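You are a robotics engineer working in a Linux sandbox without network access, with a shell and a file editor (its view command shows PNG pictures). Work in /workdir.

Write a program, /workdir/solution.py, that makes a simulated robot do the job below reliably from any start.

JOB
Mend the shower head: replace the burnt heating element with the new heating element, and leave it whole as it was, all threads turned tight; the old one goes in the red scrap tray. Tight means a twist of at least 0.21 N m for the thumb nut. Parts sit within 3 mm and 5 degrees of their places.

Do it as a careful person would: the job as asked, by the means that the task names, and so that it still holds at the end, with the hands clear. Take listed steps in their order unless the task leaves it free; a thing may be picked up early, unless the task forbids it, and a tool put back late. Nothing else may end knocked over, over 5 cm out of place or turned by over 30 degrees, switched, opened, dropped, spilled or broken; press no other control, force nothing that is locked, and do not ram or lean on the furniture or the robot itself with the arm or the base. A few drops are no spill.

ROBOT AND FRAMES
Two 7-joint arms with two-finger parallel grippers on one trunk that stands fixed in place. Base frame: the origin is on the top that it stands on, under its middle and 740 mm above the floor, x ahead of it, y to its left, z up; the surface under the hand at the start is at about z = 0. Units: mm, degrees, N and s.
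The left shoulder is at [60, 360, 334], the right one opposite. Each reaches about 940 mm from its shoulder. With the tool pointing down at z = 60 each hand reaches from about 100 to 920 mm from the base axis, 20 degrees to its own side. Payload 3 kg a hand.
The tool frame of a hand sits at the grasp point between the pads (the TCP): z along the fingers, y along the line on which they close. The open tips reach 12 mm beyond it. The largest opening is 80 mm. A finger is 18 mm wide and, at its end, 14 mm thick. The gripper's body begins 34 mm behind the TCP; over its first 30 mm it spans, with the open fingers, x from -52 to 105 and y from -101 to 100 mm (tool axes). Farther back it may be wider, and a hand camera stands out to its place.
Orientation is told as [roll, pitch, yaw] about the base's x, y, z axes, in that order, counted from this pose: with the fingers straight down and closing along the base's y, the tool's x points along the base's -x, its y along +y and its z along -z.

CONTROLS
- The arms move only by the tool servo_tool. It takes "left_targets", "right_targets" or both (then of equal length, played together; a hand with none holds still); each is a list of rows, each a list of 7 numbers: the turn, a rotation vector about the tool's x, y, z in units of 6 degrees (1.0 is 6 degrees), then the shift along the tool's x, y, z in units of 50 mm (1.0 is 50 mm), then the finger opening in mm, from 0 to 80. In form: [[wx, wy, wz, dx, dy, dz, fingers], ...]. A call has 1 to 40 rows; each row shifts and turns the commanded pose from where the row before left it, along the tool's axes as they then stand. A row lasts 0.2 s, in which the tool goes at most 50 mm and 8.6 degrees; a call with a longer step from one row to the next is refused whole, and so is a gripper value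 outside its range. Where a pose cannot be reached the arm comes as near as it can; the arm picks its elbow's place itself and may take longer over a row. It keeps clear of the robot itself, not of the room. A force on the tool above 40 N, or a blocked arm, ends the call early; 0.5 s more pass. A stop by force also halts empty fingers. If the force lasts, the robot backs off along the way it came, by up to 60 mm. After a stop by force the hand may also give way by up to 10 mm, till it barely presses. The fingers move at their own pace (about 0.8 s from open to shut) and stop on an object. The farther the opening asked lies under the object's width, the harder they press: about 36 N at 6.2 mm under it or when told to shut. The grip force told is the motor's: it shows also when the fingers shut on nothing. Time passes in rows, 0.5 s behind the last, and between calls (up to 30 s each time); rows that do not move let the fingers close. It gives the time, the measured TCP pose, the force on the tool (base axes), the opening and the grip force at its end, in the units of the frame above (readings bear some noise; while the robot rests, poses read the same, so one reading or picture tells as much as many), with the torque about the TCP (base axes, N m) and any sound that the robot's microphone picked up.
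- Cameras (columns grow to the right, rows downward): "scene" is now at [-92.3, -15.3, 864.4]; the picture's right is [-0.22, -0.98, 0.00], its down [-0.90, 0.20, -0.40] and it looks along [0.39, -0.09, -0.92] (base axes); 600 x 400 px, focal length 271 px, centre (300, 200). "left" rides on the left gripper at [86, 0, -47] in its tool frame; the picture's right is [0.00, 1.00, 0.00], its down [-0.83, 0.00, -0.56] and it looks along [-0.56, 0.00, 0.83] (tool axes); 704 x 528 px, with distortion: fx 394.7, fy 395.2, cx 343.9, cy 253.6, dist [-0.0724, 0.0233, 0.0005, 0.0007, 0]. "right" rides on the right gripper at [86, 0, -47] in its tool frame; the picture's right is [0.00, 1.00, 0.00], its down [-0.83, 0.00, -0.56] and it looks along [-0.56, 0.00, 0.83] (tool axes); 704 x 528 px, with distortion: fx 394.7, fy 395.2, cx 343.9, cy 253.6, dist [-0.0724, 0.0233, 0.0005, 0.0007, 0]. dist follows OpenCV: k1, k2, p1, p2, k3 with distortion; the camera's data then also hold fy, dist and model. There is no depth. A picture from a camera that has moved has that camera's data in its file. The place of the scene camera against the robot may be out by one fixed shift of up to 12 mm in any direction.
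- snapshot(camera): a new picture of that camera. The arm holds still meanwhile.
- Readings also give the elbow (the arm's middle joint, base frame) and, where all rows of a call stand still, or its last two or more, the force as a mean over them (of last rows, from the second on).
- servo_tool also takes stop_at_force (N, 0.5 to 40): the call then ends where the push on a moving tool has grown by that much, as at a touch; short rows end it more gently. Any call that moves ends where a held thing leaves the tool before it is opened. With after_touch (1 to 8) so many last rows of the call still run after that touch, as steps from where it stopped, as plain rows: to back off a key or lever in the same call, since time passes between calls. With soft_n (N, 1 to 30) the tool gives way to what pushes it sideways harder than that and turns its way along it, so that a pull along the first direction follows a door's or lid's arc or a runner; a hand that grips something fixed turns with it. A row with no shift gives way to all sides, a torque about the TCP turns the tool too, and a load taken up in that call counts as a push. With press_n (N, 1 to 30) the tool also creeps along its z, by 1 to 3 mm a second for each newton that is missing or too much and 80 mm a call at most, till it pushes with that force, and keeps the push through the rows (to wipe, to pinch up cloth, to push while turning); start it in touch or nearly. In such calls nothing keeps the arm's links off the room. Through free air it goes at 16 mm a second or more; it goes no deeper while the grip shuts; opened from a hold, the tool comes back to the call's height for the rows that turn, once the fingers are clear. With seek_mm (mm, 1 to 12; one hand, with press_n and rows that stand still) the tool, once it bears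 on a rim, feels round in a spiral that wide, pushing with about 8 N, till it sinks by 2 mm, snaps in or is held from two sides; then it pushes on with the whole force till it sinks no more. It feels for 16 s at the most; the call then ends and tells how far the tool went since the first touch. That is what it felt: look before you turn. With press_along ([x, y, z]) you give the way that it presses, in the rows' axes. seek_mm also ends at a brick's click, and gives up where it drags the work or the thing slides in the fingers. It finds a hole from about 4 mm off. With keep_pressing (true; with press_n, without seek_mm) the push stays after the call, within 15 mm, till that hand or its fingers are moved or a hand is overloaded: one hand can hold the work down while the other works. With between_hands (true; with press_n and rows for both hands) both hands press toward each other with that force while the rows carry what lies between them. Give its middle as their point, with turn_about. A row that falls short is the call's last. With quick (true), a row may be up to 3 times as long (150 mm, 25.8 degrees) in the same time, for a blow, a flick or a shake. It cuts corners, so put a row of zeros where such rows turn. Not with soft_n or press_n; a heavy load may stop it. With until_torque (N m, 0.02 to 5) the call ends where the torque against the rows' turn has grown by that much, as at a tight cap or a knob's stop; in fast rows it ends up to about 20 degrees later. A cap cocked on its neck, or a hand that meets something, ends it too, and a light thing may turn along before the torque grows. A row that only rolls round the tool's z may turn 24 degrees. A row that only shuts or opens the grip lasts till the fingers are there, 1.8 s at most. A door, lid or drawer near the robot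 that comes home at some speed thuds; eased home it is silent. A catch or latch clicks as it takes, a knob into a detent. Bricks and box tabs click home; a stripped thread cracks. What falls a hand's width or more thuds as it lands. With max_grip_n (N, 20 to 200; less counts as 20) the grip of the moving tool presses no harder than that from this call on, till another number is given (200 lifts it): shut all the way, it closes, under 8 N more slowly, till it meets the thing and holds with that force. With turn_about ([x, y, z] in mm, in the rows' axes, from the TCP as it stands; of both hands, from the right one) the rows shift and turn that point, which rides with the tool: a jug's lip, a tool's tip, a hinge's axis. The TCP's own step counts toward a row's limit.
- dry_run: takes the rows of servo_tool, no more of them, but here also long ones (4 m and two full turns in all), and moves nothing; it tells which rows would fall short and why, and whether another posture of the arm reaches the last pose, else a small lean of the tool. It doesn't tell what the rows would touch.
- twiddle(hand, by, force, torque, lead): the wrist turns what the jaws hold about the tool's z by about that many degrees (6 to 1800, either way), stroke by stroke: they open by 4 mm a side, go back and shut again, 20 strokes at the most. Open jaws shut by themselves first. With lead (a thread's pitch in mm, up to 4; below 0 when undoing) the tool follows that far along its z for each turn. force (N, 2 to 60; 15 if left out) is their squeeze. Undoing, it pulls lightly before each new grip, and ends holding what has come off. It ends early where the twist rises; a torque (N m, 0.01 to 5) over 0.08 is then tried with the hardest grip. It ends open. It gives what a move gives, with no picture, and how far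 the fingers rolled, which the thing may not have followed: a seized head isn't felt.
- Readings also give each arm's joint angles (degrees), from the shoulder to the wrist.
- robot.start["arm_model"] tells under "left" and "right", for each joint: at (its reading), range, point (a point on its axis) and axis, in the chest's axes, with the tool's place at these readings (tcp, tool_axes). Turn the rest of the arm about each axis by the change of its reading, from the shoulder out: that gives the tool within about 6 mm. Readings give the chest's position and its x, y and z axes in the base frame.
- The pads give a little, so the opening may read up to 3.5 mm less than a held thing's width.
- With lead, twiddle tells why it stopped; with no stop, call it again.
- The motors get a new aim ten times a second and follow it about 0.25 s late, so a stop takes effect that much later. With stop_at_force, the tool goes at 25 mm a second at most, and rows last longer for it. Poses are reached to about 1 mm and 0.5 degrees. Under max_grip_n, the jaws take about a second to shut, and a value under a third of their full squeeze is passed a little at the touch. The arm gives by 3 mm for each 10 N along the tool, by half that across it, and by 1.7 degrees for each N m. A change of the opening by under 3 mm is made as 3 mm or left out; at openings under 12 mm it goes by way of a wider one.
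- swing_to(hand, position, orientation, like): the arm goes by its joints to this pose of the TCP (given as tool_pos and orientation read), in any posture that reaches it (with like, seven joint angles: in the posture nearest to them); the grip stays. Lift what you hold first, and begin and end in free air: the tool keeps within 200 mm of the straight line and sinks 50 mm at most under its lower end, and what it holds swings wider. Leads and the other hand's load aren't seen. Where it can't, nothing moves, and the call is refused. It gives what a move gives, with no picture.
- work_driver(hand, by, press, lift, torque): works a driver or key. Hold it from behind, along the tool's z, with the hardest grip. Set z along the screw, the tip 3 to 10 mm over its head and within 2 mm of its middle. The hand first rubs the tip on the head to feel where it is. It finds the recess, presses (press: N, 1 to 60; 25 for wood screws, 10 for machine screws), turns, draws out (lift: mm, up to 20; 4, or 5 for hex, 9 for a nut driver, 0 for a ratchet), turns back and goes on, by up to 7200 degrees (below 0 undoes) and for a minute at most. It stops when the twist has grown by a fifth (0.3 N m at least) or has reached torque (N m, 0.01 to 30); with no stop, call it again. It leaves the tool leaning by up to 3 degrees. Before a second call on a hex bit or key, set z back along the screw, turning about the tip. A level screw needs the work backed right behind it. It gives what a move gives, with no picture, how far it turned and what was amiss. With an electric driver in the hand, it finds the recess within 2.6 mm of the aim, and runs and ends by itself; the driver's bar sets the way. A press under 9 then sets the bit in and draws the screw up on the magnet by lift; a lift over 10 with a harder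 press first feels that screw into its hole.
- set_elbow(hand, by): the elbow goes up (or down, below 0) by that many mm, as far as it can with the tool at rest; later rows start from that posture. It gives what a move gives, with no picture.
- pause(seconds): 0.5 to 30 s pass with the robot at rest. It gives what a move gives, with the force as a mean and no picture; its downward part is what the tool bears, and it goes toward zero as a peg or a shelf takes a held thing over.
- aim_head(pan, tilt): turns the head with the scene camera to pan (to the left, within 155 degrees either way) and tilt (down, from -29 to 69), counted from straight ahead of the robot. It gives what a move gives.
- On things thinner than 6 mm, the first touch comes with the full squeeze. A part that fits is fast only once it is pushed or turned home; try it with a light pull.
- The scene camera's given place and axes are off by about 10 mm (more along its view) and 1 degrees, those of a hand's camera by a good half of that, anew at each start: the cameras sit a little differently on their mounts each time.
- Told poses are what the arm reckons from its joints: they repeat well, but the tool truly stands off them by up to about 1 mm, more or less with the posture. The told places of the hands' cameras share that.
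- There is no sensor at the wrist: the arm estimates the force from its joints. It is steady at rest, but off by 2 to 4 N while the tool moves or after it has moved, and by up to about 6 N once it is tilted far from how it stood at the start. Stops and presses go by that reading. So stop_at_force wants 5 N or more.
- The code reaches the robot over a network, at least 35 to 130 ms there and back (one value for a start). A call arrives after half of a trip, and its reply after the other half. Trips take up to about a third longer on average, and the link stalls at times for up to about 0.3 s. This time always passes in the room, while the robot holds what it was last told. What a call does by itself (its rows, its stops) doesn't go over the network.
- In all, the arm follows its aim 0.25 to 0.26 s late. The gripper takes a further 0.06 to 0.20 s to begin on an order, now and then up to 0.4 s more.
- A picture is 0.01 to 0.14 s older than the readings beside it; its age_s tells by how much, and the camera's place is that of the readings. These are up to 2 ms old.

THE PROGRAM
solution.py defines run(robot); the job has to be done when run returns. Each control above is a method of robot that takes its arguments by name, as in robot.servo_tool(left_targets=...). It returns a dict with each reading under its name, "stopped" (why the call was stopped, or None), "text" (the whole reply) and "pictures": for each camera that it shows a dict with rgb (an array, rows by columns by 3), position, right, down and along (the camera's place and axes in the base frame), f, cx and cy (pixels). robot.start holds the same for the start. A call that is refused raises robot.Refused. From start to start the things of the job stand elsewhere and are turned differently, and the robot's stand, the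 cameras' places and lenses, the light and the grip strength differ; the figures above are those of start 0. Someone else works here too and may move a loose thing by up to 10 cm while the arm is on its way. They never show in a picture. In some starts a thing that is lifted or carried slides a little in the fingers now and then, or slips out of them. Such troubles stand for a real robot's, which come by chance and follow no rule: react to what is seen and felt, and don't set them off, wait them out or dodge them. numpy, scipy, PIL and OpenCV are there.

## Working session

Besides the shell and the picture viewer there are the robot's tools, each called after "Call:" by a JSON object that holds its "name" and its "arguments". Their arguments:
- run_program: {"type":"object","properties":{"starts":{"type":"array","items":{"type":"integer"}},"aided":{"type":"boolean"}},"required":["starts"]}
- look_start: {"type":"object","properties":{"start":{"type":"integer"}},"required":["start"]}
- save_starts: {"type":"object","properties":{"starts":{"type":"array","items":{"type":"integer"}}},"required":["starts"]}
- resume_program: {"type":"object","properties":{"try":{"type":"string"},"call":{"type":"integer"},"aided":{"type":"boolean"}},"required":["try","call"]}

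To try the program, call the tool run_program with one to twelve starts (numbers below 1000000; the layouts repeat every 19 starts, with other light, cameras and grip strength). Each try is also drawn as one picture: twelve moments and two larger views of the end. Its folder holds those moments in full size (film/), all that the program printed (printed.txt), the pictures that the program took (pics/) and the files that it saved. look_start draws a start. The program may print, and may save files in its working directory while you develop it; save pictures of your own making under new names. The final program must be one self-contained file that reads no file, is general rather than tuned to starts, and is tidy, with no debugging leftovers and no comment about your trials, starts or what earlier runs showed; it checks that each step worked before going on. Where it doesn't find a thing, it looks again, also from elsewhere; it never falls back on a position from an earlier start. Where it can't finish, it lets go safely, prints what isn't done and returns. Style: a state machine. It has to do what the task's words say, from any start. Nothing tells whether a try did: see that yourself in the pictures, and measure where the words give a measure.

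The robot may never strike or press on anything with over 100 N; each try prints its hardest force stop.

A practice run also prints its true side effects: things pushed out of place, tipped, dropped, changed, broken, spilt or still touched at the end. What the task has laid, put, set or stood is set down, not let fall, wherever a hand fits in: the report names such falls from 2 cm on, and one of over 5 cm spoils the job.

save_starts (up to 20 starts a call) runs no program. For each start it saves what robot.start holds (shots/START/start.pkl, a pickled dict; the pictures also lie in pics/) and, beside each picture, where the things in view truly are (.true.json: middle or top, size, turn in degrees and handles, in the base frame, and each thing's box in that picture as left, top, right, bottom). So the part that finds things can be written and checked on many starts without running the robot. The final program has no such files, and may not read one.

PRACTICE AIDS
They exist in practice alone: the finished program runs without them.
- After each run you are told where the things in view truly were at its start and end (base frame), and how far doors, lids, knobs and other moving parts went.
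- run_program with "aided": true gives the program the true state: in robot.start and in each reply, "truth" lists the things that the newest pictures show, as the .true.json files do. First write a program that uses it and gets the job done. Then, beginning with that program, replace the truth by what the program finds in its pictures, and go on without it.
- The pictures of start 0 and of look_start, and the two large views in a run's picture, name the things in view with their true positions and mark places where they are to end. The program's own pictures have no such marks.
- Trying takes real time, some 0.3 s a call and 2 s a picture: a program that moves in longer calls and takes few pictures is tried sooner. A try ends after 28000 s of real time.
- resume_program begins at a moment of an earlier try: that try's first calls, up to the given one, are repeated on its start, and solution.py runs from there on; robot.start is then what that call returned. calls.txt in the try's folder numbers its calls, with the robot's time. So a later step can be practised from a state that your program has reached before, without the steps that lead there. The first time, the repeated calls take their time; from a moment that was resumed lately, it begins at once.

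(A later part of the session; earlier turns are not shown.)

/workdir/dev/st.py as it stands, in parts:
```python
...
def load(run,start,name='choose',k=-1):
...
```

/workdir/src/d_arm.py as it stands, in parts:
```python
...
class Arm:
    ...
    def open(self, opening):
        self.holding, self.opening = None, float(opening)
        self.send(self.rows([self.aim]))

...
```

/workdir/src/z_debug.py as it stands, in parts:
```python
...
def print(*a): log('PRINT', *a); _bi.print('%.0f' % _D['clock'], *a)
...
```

View /workdir/view/a.png

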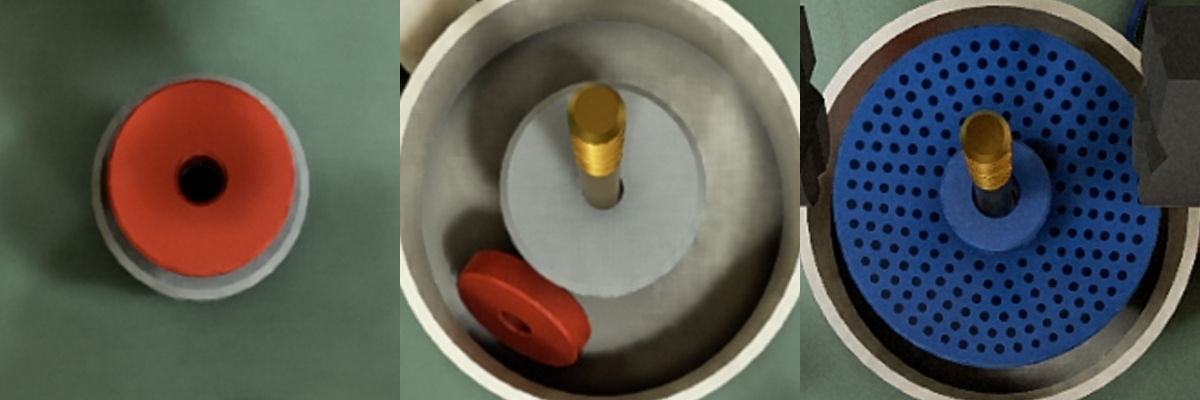

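```bash
cd /workdir; cat > /tmp/a.py <<'E'
import glob,pickle,os,numpy as np,collections
np.set_printoptions(suppress=True,precision=1,linewidth=200)
by=collections.defaultdict(list)
for f in sorted(glob.glob('/workdir/runs/0[2-6]*/my*chamber*.pkl')):
    d=pickle.load(open(f,'rb')); T={t['name']:t for t in d['truth'] or []}
    if 'seal ring' in T and 'heating chamber' in T:
        r,c=T['seal ring'],T['heating chamber']
        by[f.split('/')[3]].append((os.path.basename(f).split('_')[2][:3],(np.array(r['centre'])-c['centre']).astype(int).tolist(),int((r['yaw']-c['yaw']+180)%360-180)))
for k,v in by.items(): print(k,str(v).replace(' ','').replace("'",''))
E
python /tmp/a.py | tail -70 | cut -c1-150; grep -l "seal ring" runs/0[0-2]*/printed.txt | head -30 | tr '\n' ' '
```

```text
030_start0 [(app,[0,0,28],0),(let,[0,0,28],0)]
030_start2 [(app,[0,0,28],0),(let,[0,0,28],0)]
030_start6 [(app,[0,0,28],0),(let,[0,0,28],0)]
031_start1 [(app,[0,0,28],0),(sea,[0,0,28],0),(sea,[0,0,28],0),(app,[0,0,28],0),(let,[0,0,28],0),(app,[0,0,28],0),(fit,[0,0,28],0),(let,[0,1,28],0)]
031_start10 [(app,[0,0,28],0),(let,[0,0,28],1),(app,[0,0,28],1),(fit,[0,0,28],1),(let,[0,0,28],0)]
031_start12 [(app,[0,0,28],0),(let,[0,0,28],0),(app,[0,0,28],0),(fit,[0,-1,28],0),(let,[0,0,28],-1)]
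031_start13 [(app,[0,0,28],0),(let,[0,0,28],0),(app,[0,0,28],0),(fit,[1,0,28],1)]
031_start2 [(app,[0,0,28],0),(let,[0,0,28],0),(app,[0,0,28],0),(fit,[0,0,28],0),(let,[0,0,28],0)]
031_start3 [(app,[0,0,28],0),(let,[0,0,28],0),(app,[0,0,28],0),(fit,[0,0,28],0),(let,[1,0,28],0)]
031_start4 [(app,[0,0,28],0),(let,[0,0,28],0)]
031_start5 [(app,[0,0,28],0),(let,[0,0,28],0),(app,[0,0,28],0),(fit,[0,0,28],0),(let,[0,0,28],0)]
031_start7 [(app,[0,0,28],0),(let,[0,0,28],0)]
031_start9 [(app,[0,0,28],0),(let,[1,0,28],0),(app,[1,0,28],0),(fit,[1,0,28],-1),(let,[0,0,28],0)]
032_start12 [(app,[0,0,28],0)]
033_start5 [(let,[-81,80,-19],-31),(app,[-81,80,-19],-31),(let,[-150,-159,-81],37),(app,[-150,-159,-81],37)]
041_start11 [(let,[1,0,28],0)]
041_start2 [(let,[0,0,28],0),(app,[0,0,28],0),(let,[0,0,28],0)]
041_start4 [(let,[0,0,28],0),(app,[0,0,28],0),(let,[0,0,28],0)]
041_start6 [(let,[0,0,28],0),(app,[0,0,28],0),(let,[0,0,28],0)]
043_start0 [(let,[0,0,28],0),(app,[0,0,28],0),(let,[0,0,28],-2)]
043_start10 [(let,[0,0,28],0),(app,[0,0,28],0),(let,[1,0,28],14),(app,[1,0,28],14),(let,[1,1,28],14)]
043_start11 [(let,[0,0,28],0),(app,[0,0,28],0),(let,[0,0,28],0)]
043_start12 [(let,[0,0,28],0),(app,[0,0,28],0),(let,[0,0,28],0)]
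043_start20 [(let,[0,0,28],0),(app,[0,0,28],0),(let,[1,0,28],-3)]
043_start23 [(let,[0,-1,28],0),(app,[0,-1,28],0),(let,[0,0,28],0)]
043_start27 [(let,[0,0,28],0),(app,[0,0,28],0),(let,[0,0,28],0)]
043_start28 [(let,[0,0,28],0),(app,[0,0,28],0),(let,[0,0,28],1)]
043_start3 [(let,[0,0,28],0),(app,[0,0,28],0)]
043_start32 [(let,[0,0,28],0),(app,[0,0,28],0),(let,[-1,0,28],1)]
043_start33 [(let,[0,0,28],0),(app,[0,0,28],0),(let,[0,0,28],0)]
043_start7 [(let,[0,0,28],0),(app,[0,0,28],0),(let,[1,-2,28],6),(app,[1,-2,28],6),(let,[0,0,28],6)]
044_start10 [(Non,[-2,1,39],4),(Non,[-2,2,39],4),(Non,[-2,2,39],4),(Non,[-2,1,39],4),(Non,[-2,1,40],4),(Non,[-2,1,40],4),(Non,[-2,1,40],5),(Non,[-1,1,
045_start16 [(let,[0,0,28],0)]
048_start13 [(app,[0,0,28],0),(let,[0,0,28],1),(app,[0,0,28],1),(let,[0,0,28],2)]
048_start9 [(let,[0,0,28],1),(app,[0,0,28],1),(let,[0,0,28],1)]
049_start1 [(car,[12,8,28],21),(app,[12,8,28],21),(app,[12,8,28],21),(app,[12,8,28],21),(app,[12,8,28],21)]
049_start13 [(let,[1,0,28],0)]
049_start5 [(let,[0,0,28],0),(app,[0,0,28],0),(car,[21,-92,-19],-119)]
049_start9 [(let,[0,0,28],1),(app,[0,0,28],1),(let,[0,-1,28],0)]
050_start8 [(let,[0,0,28],0)]
051_start8 [(app,[0,0,28],0),(let,[0,0,28],0)]
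058_start1 [(let,[-1,0,28],0),(app,[-1,0,28],0),(gra,[1,2,28],1),(app,[239,356,-19],57),(let,[181,168,-81],13)]
058_start15 [(let,[1,0,28],-2),(app,[1,0,28],-2),(gra,[-2,-6,28],-6),(app,[-90,-43,-19],1),(let,[-59,150,-81],22)]
058_start16 [(let,[0,-1,28],0),(app,[0,-1,28],0),(gra,[-61,-9,-19],-18),(app,[-61,-9,-19],-18),(let,[-258,-421,-19],-26),(app,[-258,-421,-19],-26),(le
058_start9 [(let,[0,0,28],-1)]
059_start38 [(let,[0,0,28],0),(app,[0,0,28],0),(let,[0,0,28],0)]
059_start39 [(let,[0,0,28],0),(app,[0,0,28],0),(let,[0,0,28],0)]
059_start40 [(let,[0,0,28],0),(app,[0,0,28],0),(let,[0,0,28],-1)]
059_start41 [(let,[0,0,28],0),(app,[0,0,28],0),(let,[-1,0,28],0)]
059_start42 [(let,[0,0,28],0),(app,[0,0,28],0),(let,[0,0,28],-2)]
059_start43 [(let,[0,1,28],3),(app,[0,1,28],3),(let,[1,-1,28],3)]
059_start44 [(let,[0,0,28],0),(app,[0,0,28],0),(let,[0,-1,28],0)]
059_start45 [(let,[0,0,28],0),(app,[0,0,28],0),(let,[0,0,28],1)]
059_start46 [(let,[0,0,28],0),(app,[0,0,28],0),(let,[0,0,28],0)]
059_start47 [(let,[0,0,28],0),(app,[0,0,28],0),(let,[-1,0,28],-1)]
059_start48 [(let,[0,0,28],0),(app,[0,0,28],0),(let,[-1,0,28],1)]
059_start49 [(let,[0,0,28],0)]
061_start49 [(let,[0,0,28],0),(app,[0,0,28],0),(let,[0,1,28],0)]
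061_start50 [(let,[-1,0,28],0),(app,[-1,0,28],0),(let,[-1,0,28],1)]
061_start51 [(let,[0,0,28],0)]
061_start52 [(let,[-1,0,28],2),(app,[-1,0,28],2),(let,[0,0,28],2)]
061_start53 [(let,[0,0,28],0),(app,[0,0,28],0),(let,[0,0,28],1)]
061_start54 [(let,[-1,0,28],0),(app,[-1,0,28],0),(let,[-6,35,-6],153)]
061_start55 [(let,[0,0,28],0),(app,[0,0,28],0),(let,[0,0,28],0)]
061_start56 [(let,[0,0,28],1),(app,[0,0,28],1),(let,[0,-1,28],1)]
061_start58 [(let,[0,0,28],1),(app,[0,0,28],1),(let,[0,0,28],-1)]
061_start64 [(let,[0,0,28],0),(app,[0,0,28],0),(let,[0,0,28],-1)]
061_start68 [(let,[0,0,28],-2),(app,[0,0,28],-2),(let,[-1,0,28],-1)]
061_start71 [(let,[0,0,28],0),(app,[0,0,28],0),(let,[0,0,28],0)]
runs/008_start0/printed.txt runs/011_start0/printed.txt runs/012_start0/printed.txt runs/016_start0/printed.txt runs/019_start0/printed.txt 
```

```bash
cd /workdir; grep -n -i "ring" src_v1/*.py | grep -v "bearing\|string\|during" | cut -c1-200 | head -12; for r in 016 019; do grep -i "seal" runs/${r}_start0/printed.txt | cut -c1-260 | head -6; done; ls runs | grep -c .; grep -l "move seal ring" runs/*/log.txt | tr '\n' ' '
```

```text
src_v1/a_parts.py:49:RING = Part('seal ring', 'red', ((19, 0), (19, 9)), 4.5, 109, 16.5, 38, SLANT)
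src_v1/a_parts.py:51:CORE = Part('heating chamber with seal ring', 'red', TUBE + ((19, 47), (19, 56)), 4.5, 62, 37, 47, SLANT)
src_v1/b_sight.py:185:    area, ring_area = disc(radius / cell).sum(), disc((radius + 9) / cell).sum() - disc(radius / cell).sum()
src_v1/b_sight.py:186:    score = inner / area - (outer - inner) / ring_area
src_v1/e_plan.py:142:        """Ways to bring the part to its goal, the best first, and then ways to a better place on the bench."""
src_v1/f_job.py:204:        """Lift the part clear of the rod and bring it over its goal."""
src_v1/f_job.py:223:        """Thread the part on the rod and bring it down to its seat."""
   TRUE seal ring [290.0, 58.0, 67.0] [38.0, 38.0, 9.0] yaw -39.0 tilt 0 [62.0, 71.0]
   TRUE seal ring [271.0, 40.0, 114.0] [38.0, 38.0, 9.0] yaw -99.0 tilt 0 [109.0, 118.0]
149
runs/033_start2/log.txt runs/033_start5/log.txt runs/049_start1/log.txt runs/058_start1/log.txt runs/058_start15/log.txt runs/058_start16/log.txt runs/058_start9/log.txt 
```

```bash
cd /workdir; python - <<'E'
import pickle,cv2,numpy as np,glob
f=sorted(glob.glob('/workdir/runs/*/my*'))
import json
st=pickle.load(open('/workdir/shots/0/start.pkl','rb'))
E
ls view pics 2>/dev/null | head -30; ls runs/01[0-9]_start0 | head -60 | tr '\n' ' '
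```

```text
pics:

view:
a.png
b.png
s0.png
scenes0.png
scenes1.png
runs/010_start0: calls.txt film film.png pics printed.txt solution.py  runs/011_start0: calls.txt film film.png my01_right_filter_over.pkl my02_right_filter_at.pkl my03_right_filter_held.pkl my04_right_filter_up.pkl my05_right_filter_parked.pkl my06_right_seal_over.pkl my07_right_seal_at.pkl my08_right_seal_held.pkl my09_right_seal_up.pkl pics printed.txt solution.py  runs/012_start0: calls.txt film film.png my01_right_lift.pkl my02_right_lift.pkl my03_right_shaken.pkl my04_right_parked.pkl my05_right_burnt_over.pkl my06_right_burnt_at.pkl my07_right_burnt_held.pkl my08_right_burnt_up.pkl my09_right_burnt_parked.pkl my10_right_empty.pkl pics printed.txt solution.py  runs/013_start0: calls.txt film film.png printed.txt solution.py  runs/014_start0: calls.txt film film.png my01_left_heating el_over.pkl pics printed.txt solution.py  runs/015_start0: 
```

```bash
cd /workdir; cut -c1-210 runs/011_start0/printed.txt | grep -v "TRUE \(spray\|thumb\|end\|scrap\|shower\|washer\|putty\|grease\|red\|heating el\)" | tail -42; echo ======; cut -c1-210 runs/012_start0/printed.txt | grep -v "TRUE \(spray\|thumb\|end\|scrap\|shower\|washer\|putty\|grease\|red\|heating el\|filter\)" | head -30
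```

```text
move->[270.  40. 137.] | t 317.8 p [269.6, 40.7, 136.9] o [0.3, 46.9, 62.4] F [-0.6, 1.0, -0.4] T [0.27, -0.07, 0.21] gap 49.9 gf 0.0 
fingers 0 | t 319.1 p [270.0, 40.6, 137.0] o [0.3, 46.8, 62.4] F [-0.3, 0.8, -0.4] T [0.26, -0.08, 0.22] gap 22.6 gf 36.2 
   TRUE filter screen [269.0, 39.0, 239.0] [80.0, 80.0, 16.0] yaw -96.0 tilt 0 [231.0, 248.0]
move->[ 320. -420.   11.] | t 328.2 p [320.8, -420.5, 18.9] o [-0.1, 47.1, -13.2] F [-0.3, -0.1, -2.0] T [0.4, 0.48, 0.03] gap 22.6 gf 36.4 STOP
     stopped in row 5 (right hand): the force on the tool changed by as much as was asked; the commanded pose now l
fingers 50 | t 329.4 p [320.8, -420.6, 18.9] o [-0.1, 47.1, -13.2] F [-0.3, 0.0, -2.4] T [0.36, 0.47, 0.06] gap 49.6 gf 0.1 
   TRUE filter screen [320.0, -420.0, 8.0] [80.0, 80.0, 16.0] yaw -172.0 tilt 0 [0.0, 16.0]
move->[270.   40.  125.5] | t 338.7 p [270.1, 40.1, 125.6] o [-0.1, 46.9, 62.2] F [-1.7, 0.8, -1.8] T [0.21, -0.23, 0.26] gap 55.6 gf 0.0 
fingers 0 | t 340.6 p [270.1, 39.7, 125.5] o [-0.3, 47.3, 62.1] F [-0.7, 1.0, -0.6] T [0.27, -0.14, 0.16] gap 34.9 gf 17.1 
   TRUE seal ring [269.0, 39.0, 238.0] [38.0, 38.0, 9.0] yaw -92.0 tilt 1 [233.0, 242.0]
move->[ 310.  -530.    24.5] | t 348.9 p [310.3, -529.7, 61.7] o [-0.1, 47.6, -34.2] F [0.2, -1.2, 3.7] T [0.24, 0.21, -0.12] gap 34.6 gf 21.5 STOP
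     stops so far: 1, the hardest at 49 N / stopped in row 5 (right hand): the force on the tool passed its limit a
======
   TRUE heating chamber [312.0, -531.0, 24.0] [47.0, 47.0, 47.0] yaw 172.0 tilt 0 [0.0, 47.0]
   TRUE seal ring [310.0, -529.0, 63.0] [38.0, 38.0, 9.0] yaw 168.0 tilt 1 [59.0, 68.0]
   TRUE heating chamber [312.0, -531.0, 24.0] [47.0, 47.0, 47.0] yaw 172.0 tilt 0 [0.0, 47.0]
   TRUE seal ring [310.0, -529.0, 63.0] [38.0, 38.0, 9.0] yaw 168.0 tilt 1 [58.0, 68.0]
shake | t 362.4 p [309.3, -529.8, 73.1] o [-0.1, 47.5, -34.2] F [-0.6, -0.7, -1.7] T [0.18, 0.27, -0.04] gap 34.6 gf 20.9 
     stops so far: 1, the hardest at 49 N
shake | t 363.8 p [309.7, -529.8, 72.8] o [-0.1, 47.5, -34.2] F [-0.7, -0.5, -1.1] T [0.17, 0.33, -0.05] gap 34.6 gf 21.2 
     stops so far: 1, the hardest at 49 N
   TRUE heating chamber [312.0, -531.0, 24.0] [47.0, 47.0, 47.0] yaw 172.0 tilt 0 [0.0, 47.0]
   TRUE seal ring [310.0, -530.0, 63.0] [38.0, 38.0, 9.0] yaw 168.0 tilt 1 [58.0, 68.0]
move->[ 310.2 -529.7   59.8] | t 366.0 p [310.6, -530.0, 61.8] o [-0.1, 47.6, -34.2] F [-2.0, -1.0, 0.3] T [0.05, 0.16, -0.1] gap 34.6 gf 21.2 STOP
     stops so far: 1, the hardest at 49 N / stopped in row 6 (right hand): the force on the tool changed by as much
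fingers 60 | t 367.0 p [310.6, -530.0, 61.7] o [-0.1, 47.6, -34.2] F [-1.9, -0.7, -0.2] T [0.01, 0.12, -0.1] gap 59.7 gf 0.0 
     stops so far: 1, the hardest at 49 N
   TRUE heating chamber [312.0, -532.0, 24.0] [47.0, 47.0, 47.0] yaw 172.0 tilt 0 [0.0, 47.0]
   TRUE seal ring [311.0, -530.0, 52.0] [38.0, 38.0, 9.0] yaw 168.0 tilt 0 [47.0, 56.0]
move->[270.  40.  98.] | t 378.9 p [270.2, 40.0, 97.9] o [0.1, 47.0, 62.7] F [-1.7, -0.1, -0.9] T [0.38, -0.17, 0.1] gap 51.8 gf 0.0 
     stops so far: 1, the hardest at 49 N
fingers 0 | t 380.7 p [270.2, 40.1, 98.0] o [0.1, 47.0, 62.7] F [-2.0, 0.1, -1.1] T [0.35, -0.17, 0.12] gap 33.0 gf 36.0 
     stops so far: 1, the hardest at 49 N
   TRUE burnt heating element [270.0, 40.0, 236.0] [35.0, 35.0, 42.0] yaw -90.0 tilt 0 [215.0, 257.0]
move->[ 320. -260.   32.] | t 390.4 p [320.1, -260.0, 40.2] o [0.1, 46.9, 21.0] F [-1.7, 0.6, -0.2] T [0.33, 0.03, -0.06] gap 32.9 gf 36.3 STOP
     stops so far: 1, the hardest at 49 N / stopped in row 6 (right hand): the force on the tool changed by as much
fingers 52 | t 392.2 p [320.0, -260.0, 38.8] o [0.0, 46.9, 21.0] F [-0.3, -0.3, -0.8] T [0.37, 0.14, -0.09] gap 51.9 gf 0.0 
     stops so far: 1, the hardest at 49 N
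   TRUE burnt heating element [320.0, -260.0, 25.0] [35.0, 35.0, 42.0] yaw -132.0 tilt 0 [4.0, 46.0]
[0.5, 0, 0] [271.6, 39.6, 229.8] [0.3, 47.5, 62.4]
[0.5, 0, 0] [271.5, 39.5, 229.7] [0.3, 47.5, 62.4]
[0.5, 0, 0] [272.4, 40.3, 229.7] [0.3, 47.5, 62.4]
[-0.5, 0, 0] [272.5, 40.3, 229.8] [0.3, 47.5, 62.4]
```

```bash
cd /workdir; ls; ls src dev; wc -l src/*.py; cat build.sh; cat src/a_parts.py
```

```text
__pycache__
build.sh
dev
pics
runs
shots
solution.py
src
src_v1
start0
view
dev:
apperr.py
audit.py
base.py
cal0.py
cal1.py
dots.pk
drop.py
drop2.py
e1.py
e10.py
e11.py
e12.py
e13.py
e14.py
e15.py
e16.py
e17.py
e18.py
e19.py
e2.py
e3.py
e4.py
e5.py
e6.py
e7.py
e8.py
e9.py
fits.py
fk.py
kin.py
lg
lib.py
m.py
resume.py
rig.py
scores.py
st.py
sub.py
t1.py
t10.py
t11.py
t2.py
t3.py
t4.py
t5.py
t6.py
t7.py
t8.py
t9.py
tr.py
unwrap.py
x_drop.py
x_reach.py
x_rest.py
x_stats.py

src:
a_parts.py
b_sight.py
c_room.py
d_arm.py
e_plan.py
f_job.py
z_debug.py
  154 src/a_parts.py
  344 src/b_sight.py
  107 src/c_room.py
  205 src/d_arm.py
  378 src/e_plan.py
  412 src/f_job.py
  104 src/z_debug.py
 1704 total
#!/bin/sh
cd /workdir
if [ "$1" = final ]; then cat src/[a-y]_*.py > solution.py; else cat src/[a-z]_*.py $1 > solution.py; fi
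python -m py_compile solution.py && wc -l solution.py
"""Mend the shower head: take it apart, swap the heating element, build it up again."""
import math
from collections import Counter
from contextlib import suppress
from copy import copy
from dataclasses import dataclass, replace
from enum import Enum, auto
from functools import cached_property
from itertools import product

import cv2
import numpy as np
from scipy.optimize import least_squares
from scipy.spatial.transform import Rotation

UP = np.array([0.0, 0.0, 1.0])
LEVEL = 1 - UP
BENCH_MIDDLE = np.array([250.0, 0.0, 0.0])


# --------------------------------------------------------------------------- geometry

def turn(vector):
    """The rotation matrix of a rotation vector in degrees."""
    return Rotation.from_rotvec(vector, degrees=True).as_matrix()


def rotation_vector(axes):
    return Rotation.from_matrix(axes).as_rotvec(degrees=True)


def circle(count):
    """That many level unit vectors, evenly spread."""
    angles = np.linspace(0, 2 * np.pi, count, endpoint=False)
    return np.column_stack([np.cos(angles), np.sin(angles), np.zeros(count)])


def unit(vector):
    return vector / np.maximum(np.linalg.norm(vector, axis=-1, keepdims=True), 1e-9)


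@dataclass(eq=False)
class Pose:
    """A place and its axes (as columns). A part's place is the middle of its foot."""
    at: np.ndarray
    axes: np.ndarray

    def __call__(self, points):
        return self.at + np.asarray(points) @ self.axes.T

    def __matmul__(self, other):
        return Pose(self(other.at), self.axes @ other.axes)

    def inverse(self):
        return Pose(-self.at @ self.axes, self.axes.T)

    def shifted(self, by):
        return Pose(self.at + by, self.axes)

    @property
    def lean(self):
        """Degrees between its z axis and the vertical."""
        return math.degrees(math.acos(np.clip(self.axes[2, 2], -1, 1)))


def upright(x, y, z=0.0):
    return Pose(np.array([x, y, z], float), np.eye(3))


# --------------------------------------------------------------------------- the parts

@dataclass(frozen=True)
class Part:
    """A turned part. Heights count from its foot."""
    name: str
    colours: tuple
    profile: tuple   # outline as (radius, height) corners, from the hole in its foot to the hole in its top
    leans: tuple     # the angles to the vertical at which it can come to rest
    seat: float      # height of its foot above the bench when it sits in the head
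    hold: float      # height of the grasp point
    width: float     # width at the grasp point
    tilt: float      # the hand's tilt at the head: a part deep on the rod needs the palm out of the way

    @property
    def radius(self):
        return max(radius for radius, _ in self.profile)

    @property
    def height(self):
        return self.profile[-1][1]

    @property
    def middle(self):
        return self.height / 2 * UP

    @cached_property
    def corners(self):
        """Points on the circles that the profile's corners draw."""
        return np.vstack([radius * circle(40) + height * UP for radius, height in self.profile])

    @property
    def reversible(self):
        """Whether it fits either way up."""
        return 180 not in self.leans

    @property
    def symmetric(self):
        """Whether it looks the same either way up."""
        return {(radius, self.height - height) for radius, height in self.profile} == set(self.profile)

    def overturned(self, pose):
        return pose @ Pose(self.height * UP, turn([180, 0, 0]))

    def bottom(self, pose):
        """The height of its lowest point at that pose."""
        return pose(self.corners)[:, 2].min()

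    def foot(self, pose):
        """The point under its middle on which it rests at that pose."""
        return pose(self.middle) * LEVEL + self.bottom(pose) * UP

    def resting(self, at, lean=0.0, heading=0.0):
        """Its pose with the middle above `at` and resting at that level, the top leaning toward `heading`."""
        axes = turn(heading * UP) @ turn([0, lean, 0])
        pose = Pose(at - axes @ self.middle, axes)
        return pose.shifted((at[2] - self.bottom(pose)) * UP)


SLANT = 47.0
TUBE = ((20.5, 0), (23.5, 0), (23.5, 44), (21.5, 47))
SPOOL = ((4.7, 0), (17.5, 0), (17.5, 4), (15.5, 4), (15.5, 38), (17.5, 38), (17.5, 42), (4.7, 42))
CAP = Part('end cap', ('blue',), ((4.2, 0), (10, 0), (10, 10.3), (10, 14.3), (0, 17.8)), (0, 90, 141, 180),
           166, 14, 20, 0)
NUT = Part('thumb nut', ('brass',), ((4.8, 0), (15.6, 0), (15.6, 11.8), (4.8, 11.8)), (0, 90, 180),
           152, 13.7, 31, 0)
SPRAY = Part('spray head', ('pale',), ((53, 0), (56, 0), (56, 44), (51, 50.5), (14, 50.5), (14, 64), (5, 64)),
             (0, 90, 180), 88, 64.2, 28, 0)
FILTER = Part('filter screen', ('blue',), ((5.2, 0), (40, 0), (40, 3), (12, 3), (12, 16), (5.2, 16)),
              (0, 180), 118, 19.3, 24, SLANT)
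RING = Part('seal ring', ('red',), ((4.5, 0), (19, 0), (19, 9), (4.5, 9)), (0, 90), 109, 16.5, 38, SLANT)
CHAMBER = Part('heating chamber', ('pale', 'grey'), (*TUBE, (5, 47)), (0, 90, 180), 62, 37, 47, SLANT)
CORE = Part('heating chamber with its seal ring', ('red', 'pale', 'grey'), (*TUBE, (19, 47), (19, 56), (4.5, 56)),
            (0, 90, 180), 62, 37, 47, SLANT)   # the ring clings to the chamber, so the two are moved as one
BURNT = Part('burnt heating element', ('dark',), SPOOL, (0, 90), 62, 37, 35, SLANT)
ELEMENT = Part('new heating element', ('beige', 'pale', 'grey', 'brass'), SPOOL, (0, 90), 62, 36, 35, SLANT)

ROD_TOP = 178.0
BOWL_RADIUS, BOWL_RIM = 56.0, 88.0
PIPE_TOP, PIPE_REACH = 78.0, 170.0                  # the pipe and its flange, from the head's axis
THREAD_PITCH, THREAD_START = 1.25, 160.0            # the nut's foot meets the thread at that height
TIGHT = 0.21                                        # N m
TRAY_SIZE, TRAY_RIM, TRAY_FLOOR = (100.0, 120.0), 28.0, 4.0
NOZZLE_RADII = np.array([22.0, 29.0, 36.0, 43.0])   # circles of nozzles on the spray head
NOZZLE_LEVEL = 50.5                                 # their height above its foot
```

```bash
cd /workdir; cat src/f_job.py
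```

```text
# --------------------------------------------------------------------------- the job

HOVER = 75.0               # the hand looks at a part from this far above its grasp
NUT_GRIP = 28.0            # N; the jaws slip round the nut before they can harm its thread
NUT_TWIST = TIGHT + 0.12   # N m, with a margin for the error of the reading
PATIENCE = 20              # moves and searches for one part, or setbacks in all, before the job is given up


class State(Enum):
    SURVEY = auto()
    CALIBRATE = auto()
    MAP = auto()
    LOOK_ROUND = auto()
    SEARCH = auto()
    CHOOSE = auto()
    APPROACH = auto()
    GRASP = auto()
    UNSCREW = auto()
    CARRY = auto()
    SET_DOWN = auto()
    FIT = auto()
    SCREW = auto()
    PRESS = auto()
    LET_GO = auto()
    BACK_OFF = auto()
    FINISH = auto()
    GIVE_UP = auto()
    END = auto()


class Job:
    """The state machine. Each state is a method that returns the next state."""

    def __init__(self, robot):
        self.robot = robot
        self.arms = [Arm(robot, 'left'), Arm(robot, 'right')]
        self.scene_mount = np.zeros(6)
        self.rough_head = None
        self.world = None
        self.move = None            # the move under way
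        self.barred = []            # (arm, tool pose) at which an arm has been blocked
        self.efforts = Counter()    # moves and searches for each part
        self.troubles = []

    def run(self):
        state = State.SURVEY
        while state is not State.END:
            try:
                state = getattr(self, state.name.lower())()
            except Dropped:
                self.world.trail[self.move.part] = self.move.arm.pose.at
                state = self.setback('it slipped out of the fingers', State.BACK_OFF)
            except (Blocked, self.robot.Refused) as error:
                if self.move:
                    arm = self.move.arm
                    self.barred.append((arm, self.move.release if arm.holding else self.move.grasp))
                state = self.setback(error, State.BACK_OFF)

    def setback(self, what, then):
        self.troubles.append(f'{self.move.part.name}: {what}' if self.move else str(what))
        print(self.troubles[-1])
        return then if len(self.troubles) <= PATIENCE else State.GIVE_UP

    def rest(self):
        for arm in self.arms:
            arm.rest()

    def overview(self):
        """A picture of the whole bench, with the arms out of the way."""
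        self.rest()
        return View(self.robot.snapshot(camera='scene')['pictures']['scene'], self.scene_mount)

    def survey(self):
        """Find the shower head."""
        self.scene_mount = np.zeros(6)
        self.robot.aim_head(pan=(0, 20, -20)[len(self.troubles) % 3], tilt=65)
        self.rough_head = find_head(self.overview())
        if self.rough_head is None:
            return self.setback('the shower head is not to be seen', State.SURVEY)
        return State.CALIBRATE

    def calibrate(self):
        """Let each hand's camera measure the spray head from several sides."""
        for arm in self.arms:
            self.rest()
            arm.mount, arm.head, sightings = np.zeros(6), None, []
            guess = upright(*self.rough_head[:2], SPRAY.seat)
            for tilt, swivel in ((0, -125), (SLANT, -35), (SLANT, 35), (0, 125), (0, 60), (SLANT, 0), (0, -60)):
                stance = arm.stance(guess.at * LEVEL + (TRAVEL + 10) * UP, tilt, swivel)
                if len(sightings) < 4 and arm.can_reach(stance):
                    arm.go(stance)
                    view = arm.look()
                    found = find_nozzles(view, guess, 15 if sightings else 39)
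                    if found:
                        sightings.append((view, *found))
                        guess = upright(*found[0].at[:2], SPRAY.seat)
            if len(sightings) >= 2:
                arm.mount, arm.head = calibrate(sightings)
        if all(arm.head is None for arm in self.arms):
            return self.setback('the hands cannot make out the spray head', State.SURVEY)
        return State.MAP

    def map(self):
        """Find the tray, the new element and the free room on the bench."""
        arms = [arm for arm in self.arms if arm.head is not None]
        head = np.mean([arm.head for arm in arms], axis=0)
        view = self.overview()
        self.scene_mount[3:] = (head - self.rough_head) @ view.told.axes
        view.remount(self.scene_mount)
        tray = find_tray(view, BENCH_MIDDLE, 600)
        if tray is None:
            return self.setback('the scrap tray is not to be seen', State.SURVEY)
        element = find_standing(view, ELEMENT, 600)
        loose = [(tray.at, 70)] + ([(element.pose.at, ELEMENT.radius)] if element else [])
        self.world = World(arms, Bench(view, head, loose, [arm.shoulder for arm in self.arms]), head, tray)
        if element:
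            self.world.note(element)
        return State.CHOOSE

    def look_round(self):
        """See whether the tray and the loose parts are still where they were."""
        self.move = None
        view, world = self.overview(), self.world
        world.tray = find_tray(view, BENCH_MIDDLE, 600) or world.tray
        for part, pose in list(world.loose.items()):
            if is_bare(view, pose(part.middle), part.radius + 8):
                print(f'The {part.name} has been moved.')
                world.forget(part)
        return State.CHOOSE

    def search(self):
        """Look for a missing part with a hand's camera: where it last was, where the scene camera shows its
        colour, at the head, and then all over the bench."""
        world, part = self.world, self.world.missing()[0]
        self.efforts[part] += 1
        hints = [spot for spot in colour_spots(self.overview(), part, BENCH_MIDDLE + part.middle, 650)
                 if world.can_lie_at(spot, [post[:2] for post in world.posts(but=part)])]
        skyline = world.skyline(part)
        sweep = level_grid(BENCH_MIDDLE, 120, 480, 240).reshape(-1, 3)
        sightings = []
        for spot in [world.trail.get(part, world.head), *hints[:2], world.head, *sweep]:
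            arm = self.go_over(spot, skyline)
            if arm:
                sightings += world.find_any_form(arm.look(), part, arm.head, spot, 220)
            if best_of(sightings, SURE):
                break
        seen = best_of(sightings)
        if seen is None:
            return self.setback(f'the {part.name} is not to be found', State.GIVE_UP)
        world.note(seen)
        return State.CHOOSE

    def go_over(self, spot, skyline):
        """Bring a hand's camera over a spot; returns its arm, or None if neither gets there."""
        for arm, stops in self.world.vantages(skyline, spot):
            for other in self.arms:
                if other is not arm:
                    other.rest()
            if arm.go_any(stops):
                return arm
        return None

    def choose(self):
        """Pick the next part, and an arm and a way for it."""
        self.move = None
        self.rest()
        world = self.world
        if max(self.efforts.values(), default=0) > PATIENCE:
            return self.setback(f'the {self.efforts.most_common(1)[0][0].name} does not go to its place', State.GIVE_UP)
        if world.missing():
            return State.SEARCH
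        tasks = world.tasks()
        if not tasks:
            return State.FINISH
        for margin, (part, goal) in product(MARGINS, tasks):
            world.margin = margin
            self.move = self.first_in_reach(part, world.moves(part, goal))
            if self.move:
                self.efforts[part] += 1
                return State.APPROACH
        then = State.LOOK_ROUND if self.barred else State.GIVE_UP
        self.barred = []
        return self.setback(f'no hand can get at the {tasks[0][0].name}', then)

    def first_in_reach(self, part, moves):
        """The first of these moves that the arm can make from where it is, or None."""
        world, barred = self.world, list(self.barred)
        skyline = world.skyline(part)
        for move in moves:
            arm = move.arm
            ends = [move.release] if arm.holding else [move.grasp, move.release]
            if any(other is arm and alike(end, tool, 15) for other, tool in barred for end in ends):
                continue
            there = [] if arm.holding else [*world.crossing(arm, skyline, arm.aim, move.grasp), move.grasp]
            onward = [*world.carrying(move, skyline, [arm.aim, *there][-1]), move.release]
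            if arm.can_reach(*there, *onward, at_height(move.release, TRAVEL)):
                return move
            for end in ends:
                if not arm.can_reach(*world.crossing(arm, skyline, arm.aim, end), end):
                    barred.append((arm, end))
                    break
        return None

    def see(self, arm, part, expected):
        """A sighting of the part at or near the pose expected, or None."""
        view = arm.look()
        there = sighting(view, part, expected, 9, (3, 3, 0, 0, 0, 10))
        return best_of([there, *self.world.find(view, part, arm.head, expected.at, 110)])

    def approach(self):
        """Go above the part and see where exactly it is."""
        move, world = self.move, self.world
        arm, part = move.arm, move.part
        arm.opening = move.grip.opening
        expected = world.pose_of(part)
        if part in world.stack:
            move.grasp = move.grasp.shifted(arm.head - world.head)
        hover = move.grasp.shifted(HOVER * UP)
        arm.go(*world.crossing(arm, world.skyline(part), arm.aim, hover), hover)
        if part in world.stack:
            return State.GRASP
        seen = self.see(arm, part, expected)
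        if seen is None:
            world.forget(part)
            return self.setback('it is not where it was', State.LOOK_ROUND)
        world.note(seen)
        pose = world.loose[part]
        if part.reversible and pose.axes[:, 2] @ expected.axes[:, 2] < 0:
            pose = part.overturned(pose)
        swing = np.degrees(np.cross(expected.axes[:, 2], pose.axes[:, 2])) * UP
        grasp = Pose(move.grip.point(pose), turn(swing) @ move.grasp.axes)
        if not alike(grasp, move.grasp, 8 if stands(pose) else 15) or pose.axes[:, 2] @ expected.axes[:, 2] < 0.97:
            return State.CHOOSE
        move.grasp = grasp
        return State.GRASP

    def grasp(self):
        arm, part, grasp = self.move.arm, self.move.part, self.move.grasp
        self.world.forget(part)
        if arm.feel(grasp.shifted(10 * UP), force=10, step=4) > 3 or arm.feel(grasp, force=10) > 3:
            raise Blocked('the fingers met something on the way down')
        arm.grip(self.move.grip.width)
        return State.UNSCREW if part is NUT and self.world.on_rod(grasp.at) else State.CARRY

    def regrip_nut(self, arm, swivel, force):
        """Open, roll the wrist back to that swivel and take the nut again."""
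        arm.open(NUT.width + 12)
        arm.roll(arm.polar(arm.aim)[5] - swivel)
        height = np.clip(arm.aim.at[2], NUT.seat + NUT.hold, THREAD_START + NUT.hold)
        arm.go(arm.stance(arm.head * LEVEL + height * UP, 0, swivel))
        arm.grip(NUT.width, force)
        arm.head = arm.head + 0.3 * (arm.pose.at - arm.head) * LEVEL   # the nut draws the jaws to the true axis

    def unscrew(self):
        """Undo the nut stroke by stroke, till a light pull lifts it."""
        arm = self.move.arm
        for _ in range(16):
            self.regrip_nut(arm, -STROKE / 2, 200)
            arm.roll(-STROKE, sink=-THREAD_PITCH * STROKE / 360)
            if arm.aim.at[2] - NUT.hold > THREAD_START - 1:
                held = arm.aim
                if arm.feel(held.shifted(6 * UP), force=9) < 1:
                    return State.CARRY
                arm.slide(held, pace=4)
        raise Blocked('it does not come off its thread')

    def carry(self):
        """Lift the part clear and bring it over its goal."""
        move, arm = self.move, self.move.arm
        if move.goal is Place.ROD:
            move.release = move.release.shifted(arm.head - self.world.head)
        arm.slide(arm.aim.shifted(12 * UP), pace=4)
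        start = Pose(arm.aim.at, move.grasp.axes) if move.part is NUT and self.world.on_rod(arm.aim.at) else arm.aim
        above, over = self.world.carrying(move, self.world.skyline(move.part), start)
        arm.go(Pose(above.at, arm.aim.axes), above, pace=25)
        arm.go(over, pace=35)
        return State.FIT if move.goal is Place.ROD else State.SET_DOWN

    def set_down(self):
        """Lower the part till it touches."""
        arm, release = self.move.arm, self.move.release
        if arm.feel(release.shifted(15 * UP), force=8, step=4) > 3:
            raise Blocked('something is in the way')
        arm.feel(release.shifted(-12 * UP))
        return State.LET_GO

    def fit(self):
        """Thread the part on the rod and bring it down to its seat."""
        arm, part = self.move.arm, self.move.part
        seat = THREAD_START if part is NUT else part.seat
        home = self.move.release.shifted((seat - part.seat) * UP)
        clear = home.at[2] + ROD_TOP + 8 - seat
        arm.go(at_height(home, clear), pace=10)
        slack = 6.0
        for width in (4, 4, 4, 4, 7, 7):
            short = arm.feel(home.shifted(-8 * UP)) - 8
            if part is NUT and short < -4.5:   # only upside down does it slide over the thread
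                self.move.in_hand = NUT.overturned(self.move.in_hand)
                break
            if short < slack:
                return {NUT: State.SCREW, CAP: State.PRESS}.get(part, State.LET_GO)
            stuck = arm.pose.at[2]
            arm.seek(width)
            if arm.pose.at[2] < stuck - 3:
                home, lift = home.shifted(0.7 * (arm.pose.at - home.at) * LEVEL), 2
            else:   # it is caught and needs a new run, or it has slid down in the fingers and is seated
                slack, lift = min(14, (ROD_TOP - seat) / 2), 20
            arm.slide(at_height(home, min(arm.pose.at[2] + lift, clear)), pace=4)
        arm.go(at_height(home, clear + 4), pace=10)
        raise Blocked('it does not take its place on the rod')

    def screw(self):
        """Run the nut down its thread, and tighten it."""
        arm = self.move.arm
        for _ in range(16):
            self.regrip_nut(arm, STROKE / 2, NUT_GRIP)
            ran_on = arm.roll(STROKE, sink=THREAD_PITCH * STROKE / 360, until_torque=0.35)
            if (not ran_on or arm.aim.at[2] < NUT.seat + NUT.hold) and self.tighten(arm):
                return State.LET_GO
        raise Blocked('it does not come tight')

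    def tighten(self, arm):
        """Turn the nut in small steps; True once it has been felt to resist with NUT_TWIST."""
        arm.open(NUT.width + 12)
        arm.roll(arm.polar(arm.aim)[5] - 60)
        arm.roll(15, step=5)
        idle = arm.reads('ft_torque')[2]     # the wrist's own drag in this direction
        arm.grip(NUT.width, NUT_GRIP)
        for _ in range(20):
            arm.roll(3)
            if arm.reads('ft_torque')[2] - idle > NUT_TWIST:
                return True
        return False

    def press(self):
        """Press the cap, harder each time, till it snaps on."""
        arm = self.move.arm
        touch = arm.pose
        for force in (16, 24, 33):
            if not arm.snapped:
                arm.slide(touch.shifted(UP), pace=3)
                arm.feel(touch.shifted(-14 * UP), force=force, step=0.7)
        if not arm.snapped:
            raise Blocked('it does not snap on')
        return State.LET_GO

    def let_go(self):
        """Open, rise, and see that the part is where it was put."""
        move, world = self.move, self.world
        arm, part = move.arm, move.part
        arm.open(move.grip.opening)
        arm.go(arm.aim.shifted(HOVER * UP), pace=20)
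        world.trail[part] = move.put.at
        level = {Place.ROD: part.seat, Place.TRAY: TRAY_FLOOR}.get(move.goal, 0)
        expected = settled(part, move.put, level)
        if part is NUT:
            world.nut_top = expected.axes[:, 2]
        seen = self.see(arm, part, expected)
        if seen is None:
            return self.setback('it is not where it was put', State.LOOK_ROUND)
        if move.goal is Place.ROD and math.dist(seen.pose.at, move.put.at) < 4 and seen.pose.lean < 5:
            world.stack += (part,)
        else:
            world.note(seen)
        return State.LOOK_ROUND

    def back_off(self):
        """After a mishap: take what the hand holds to a free place, or else let go where it is."""
        if self.world is None:
            return State.SURVEY
        move = self.move
        if move and move.arm.holding:
            arm = move.arm
            threaded = self.world.on_rod(arm.pose.at) and (arm.pose @ move.in_hand).at[2] < ROD_TOP
            escape = None if threaded else self.first_in_reach(move.part, self.world.escapes(move))
            if escape:
                self.move = escape
                return State.CARRY
        self.release()
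        return State.LOOK_ROUND

    def release(self):
        """Lower what a hand holds till it rests on something, and open."""
        if self.move:
            arm = self.move.arm
            if arm.holding:
                arm.feel(at_height(arm.aim, 10))
            arm.open(self.move.grip.opening)

    def finish(self):
        print('The shower head is mended, and the burnt element lies in the scrap tray.')
        return State.END

    def give_up(self):
        for step in (self.release, self.rest):
            try:
                step()
            except (Dropped, Blocked, self.robot.Refused) as error:
                print(f'While letting go: {error}')
        print(f'Given up: {self.troubles[-1]}.')
        if self.world is None or BURNT in self.world.stack:
            print('Not done: the burnt element is still in the shower head.')
        if self.world:
            left_out = [part.name for part in self.world.mended if part not in self.world.stack]
            print('Not in the head:', ', '.join(left_out))
        return State.END


def run(robot):
    Job(robot).run()
```

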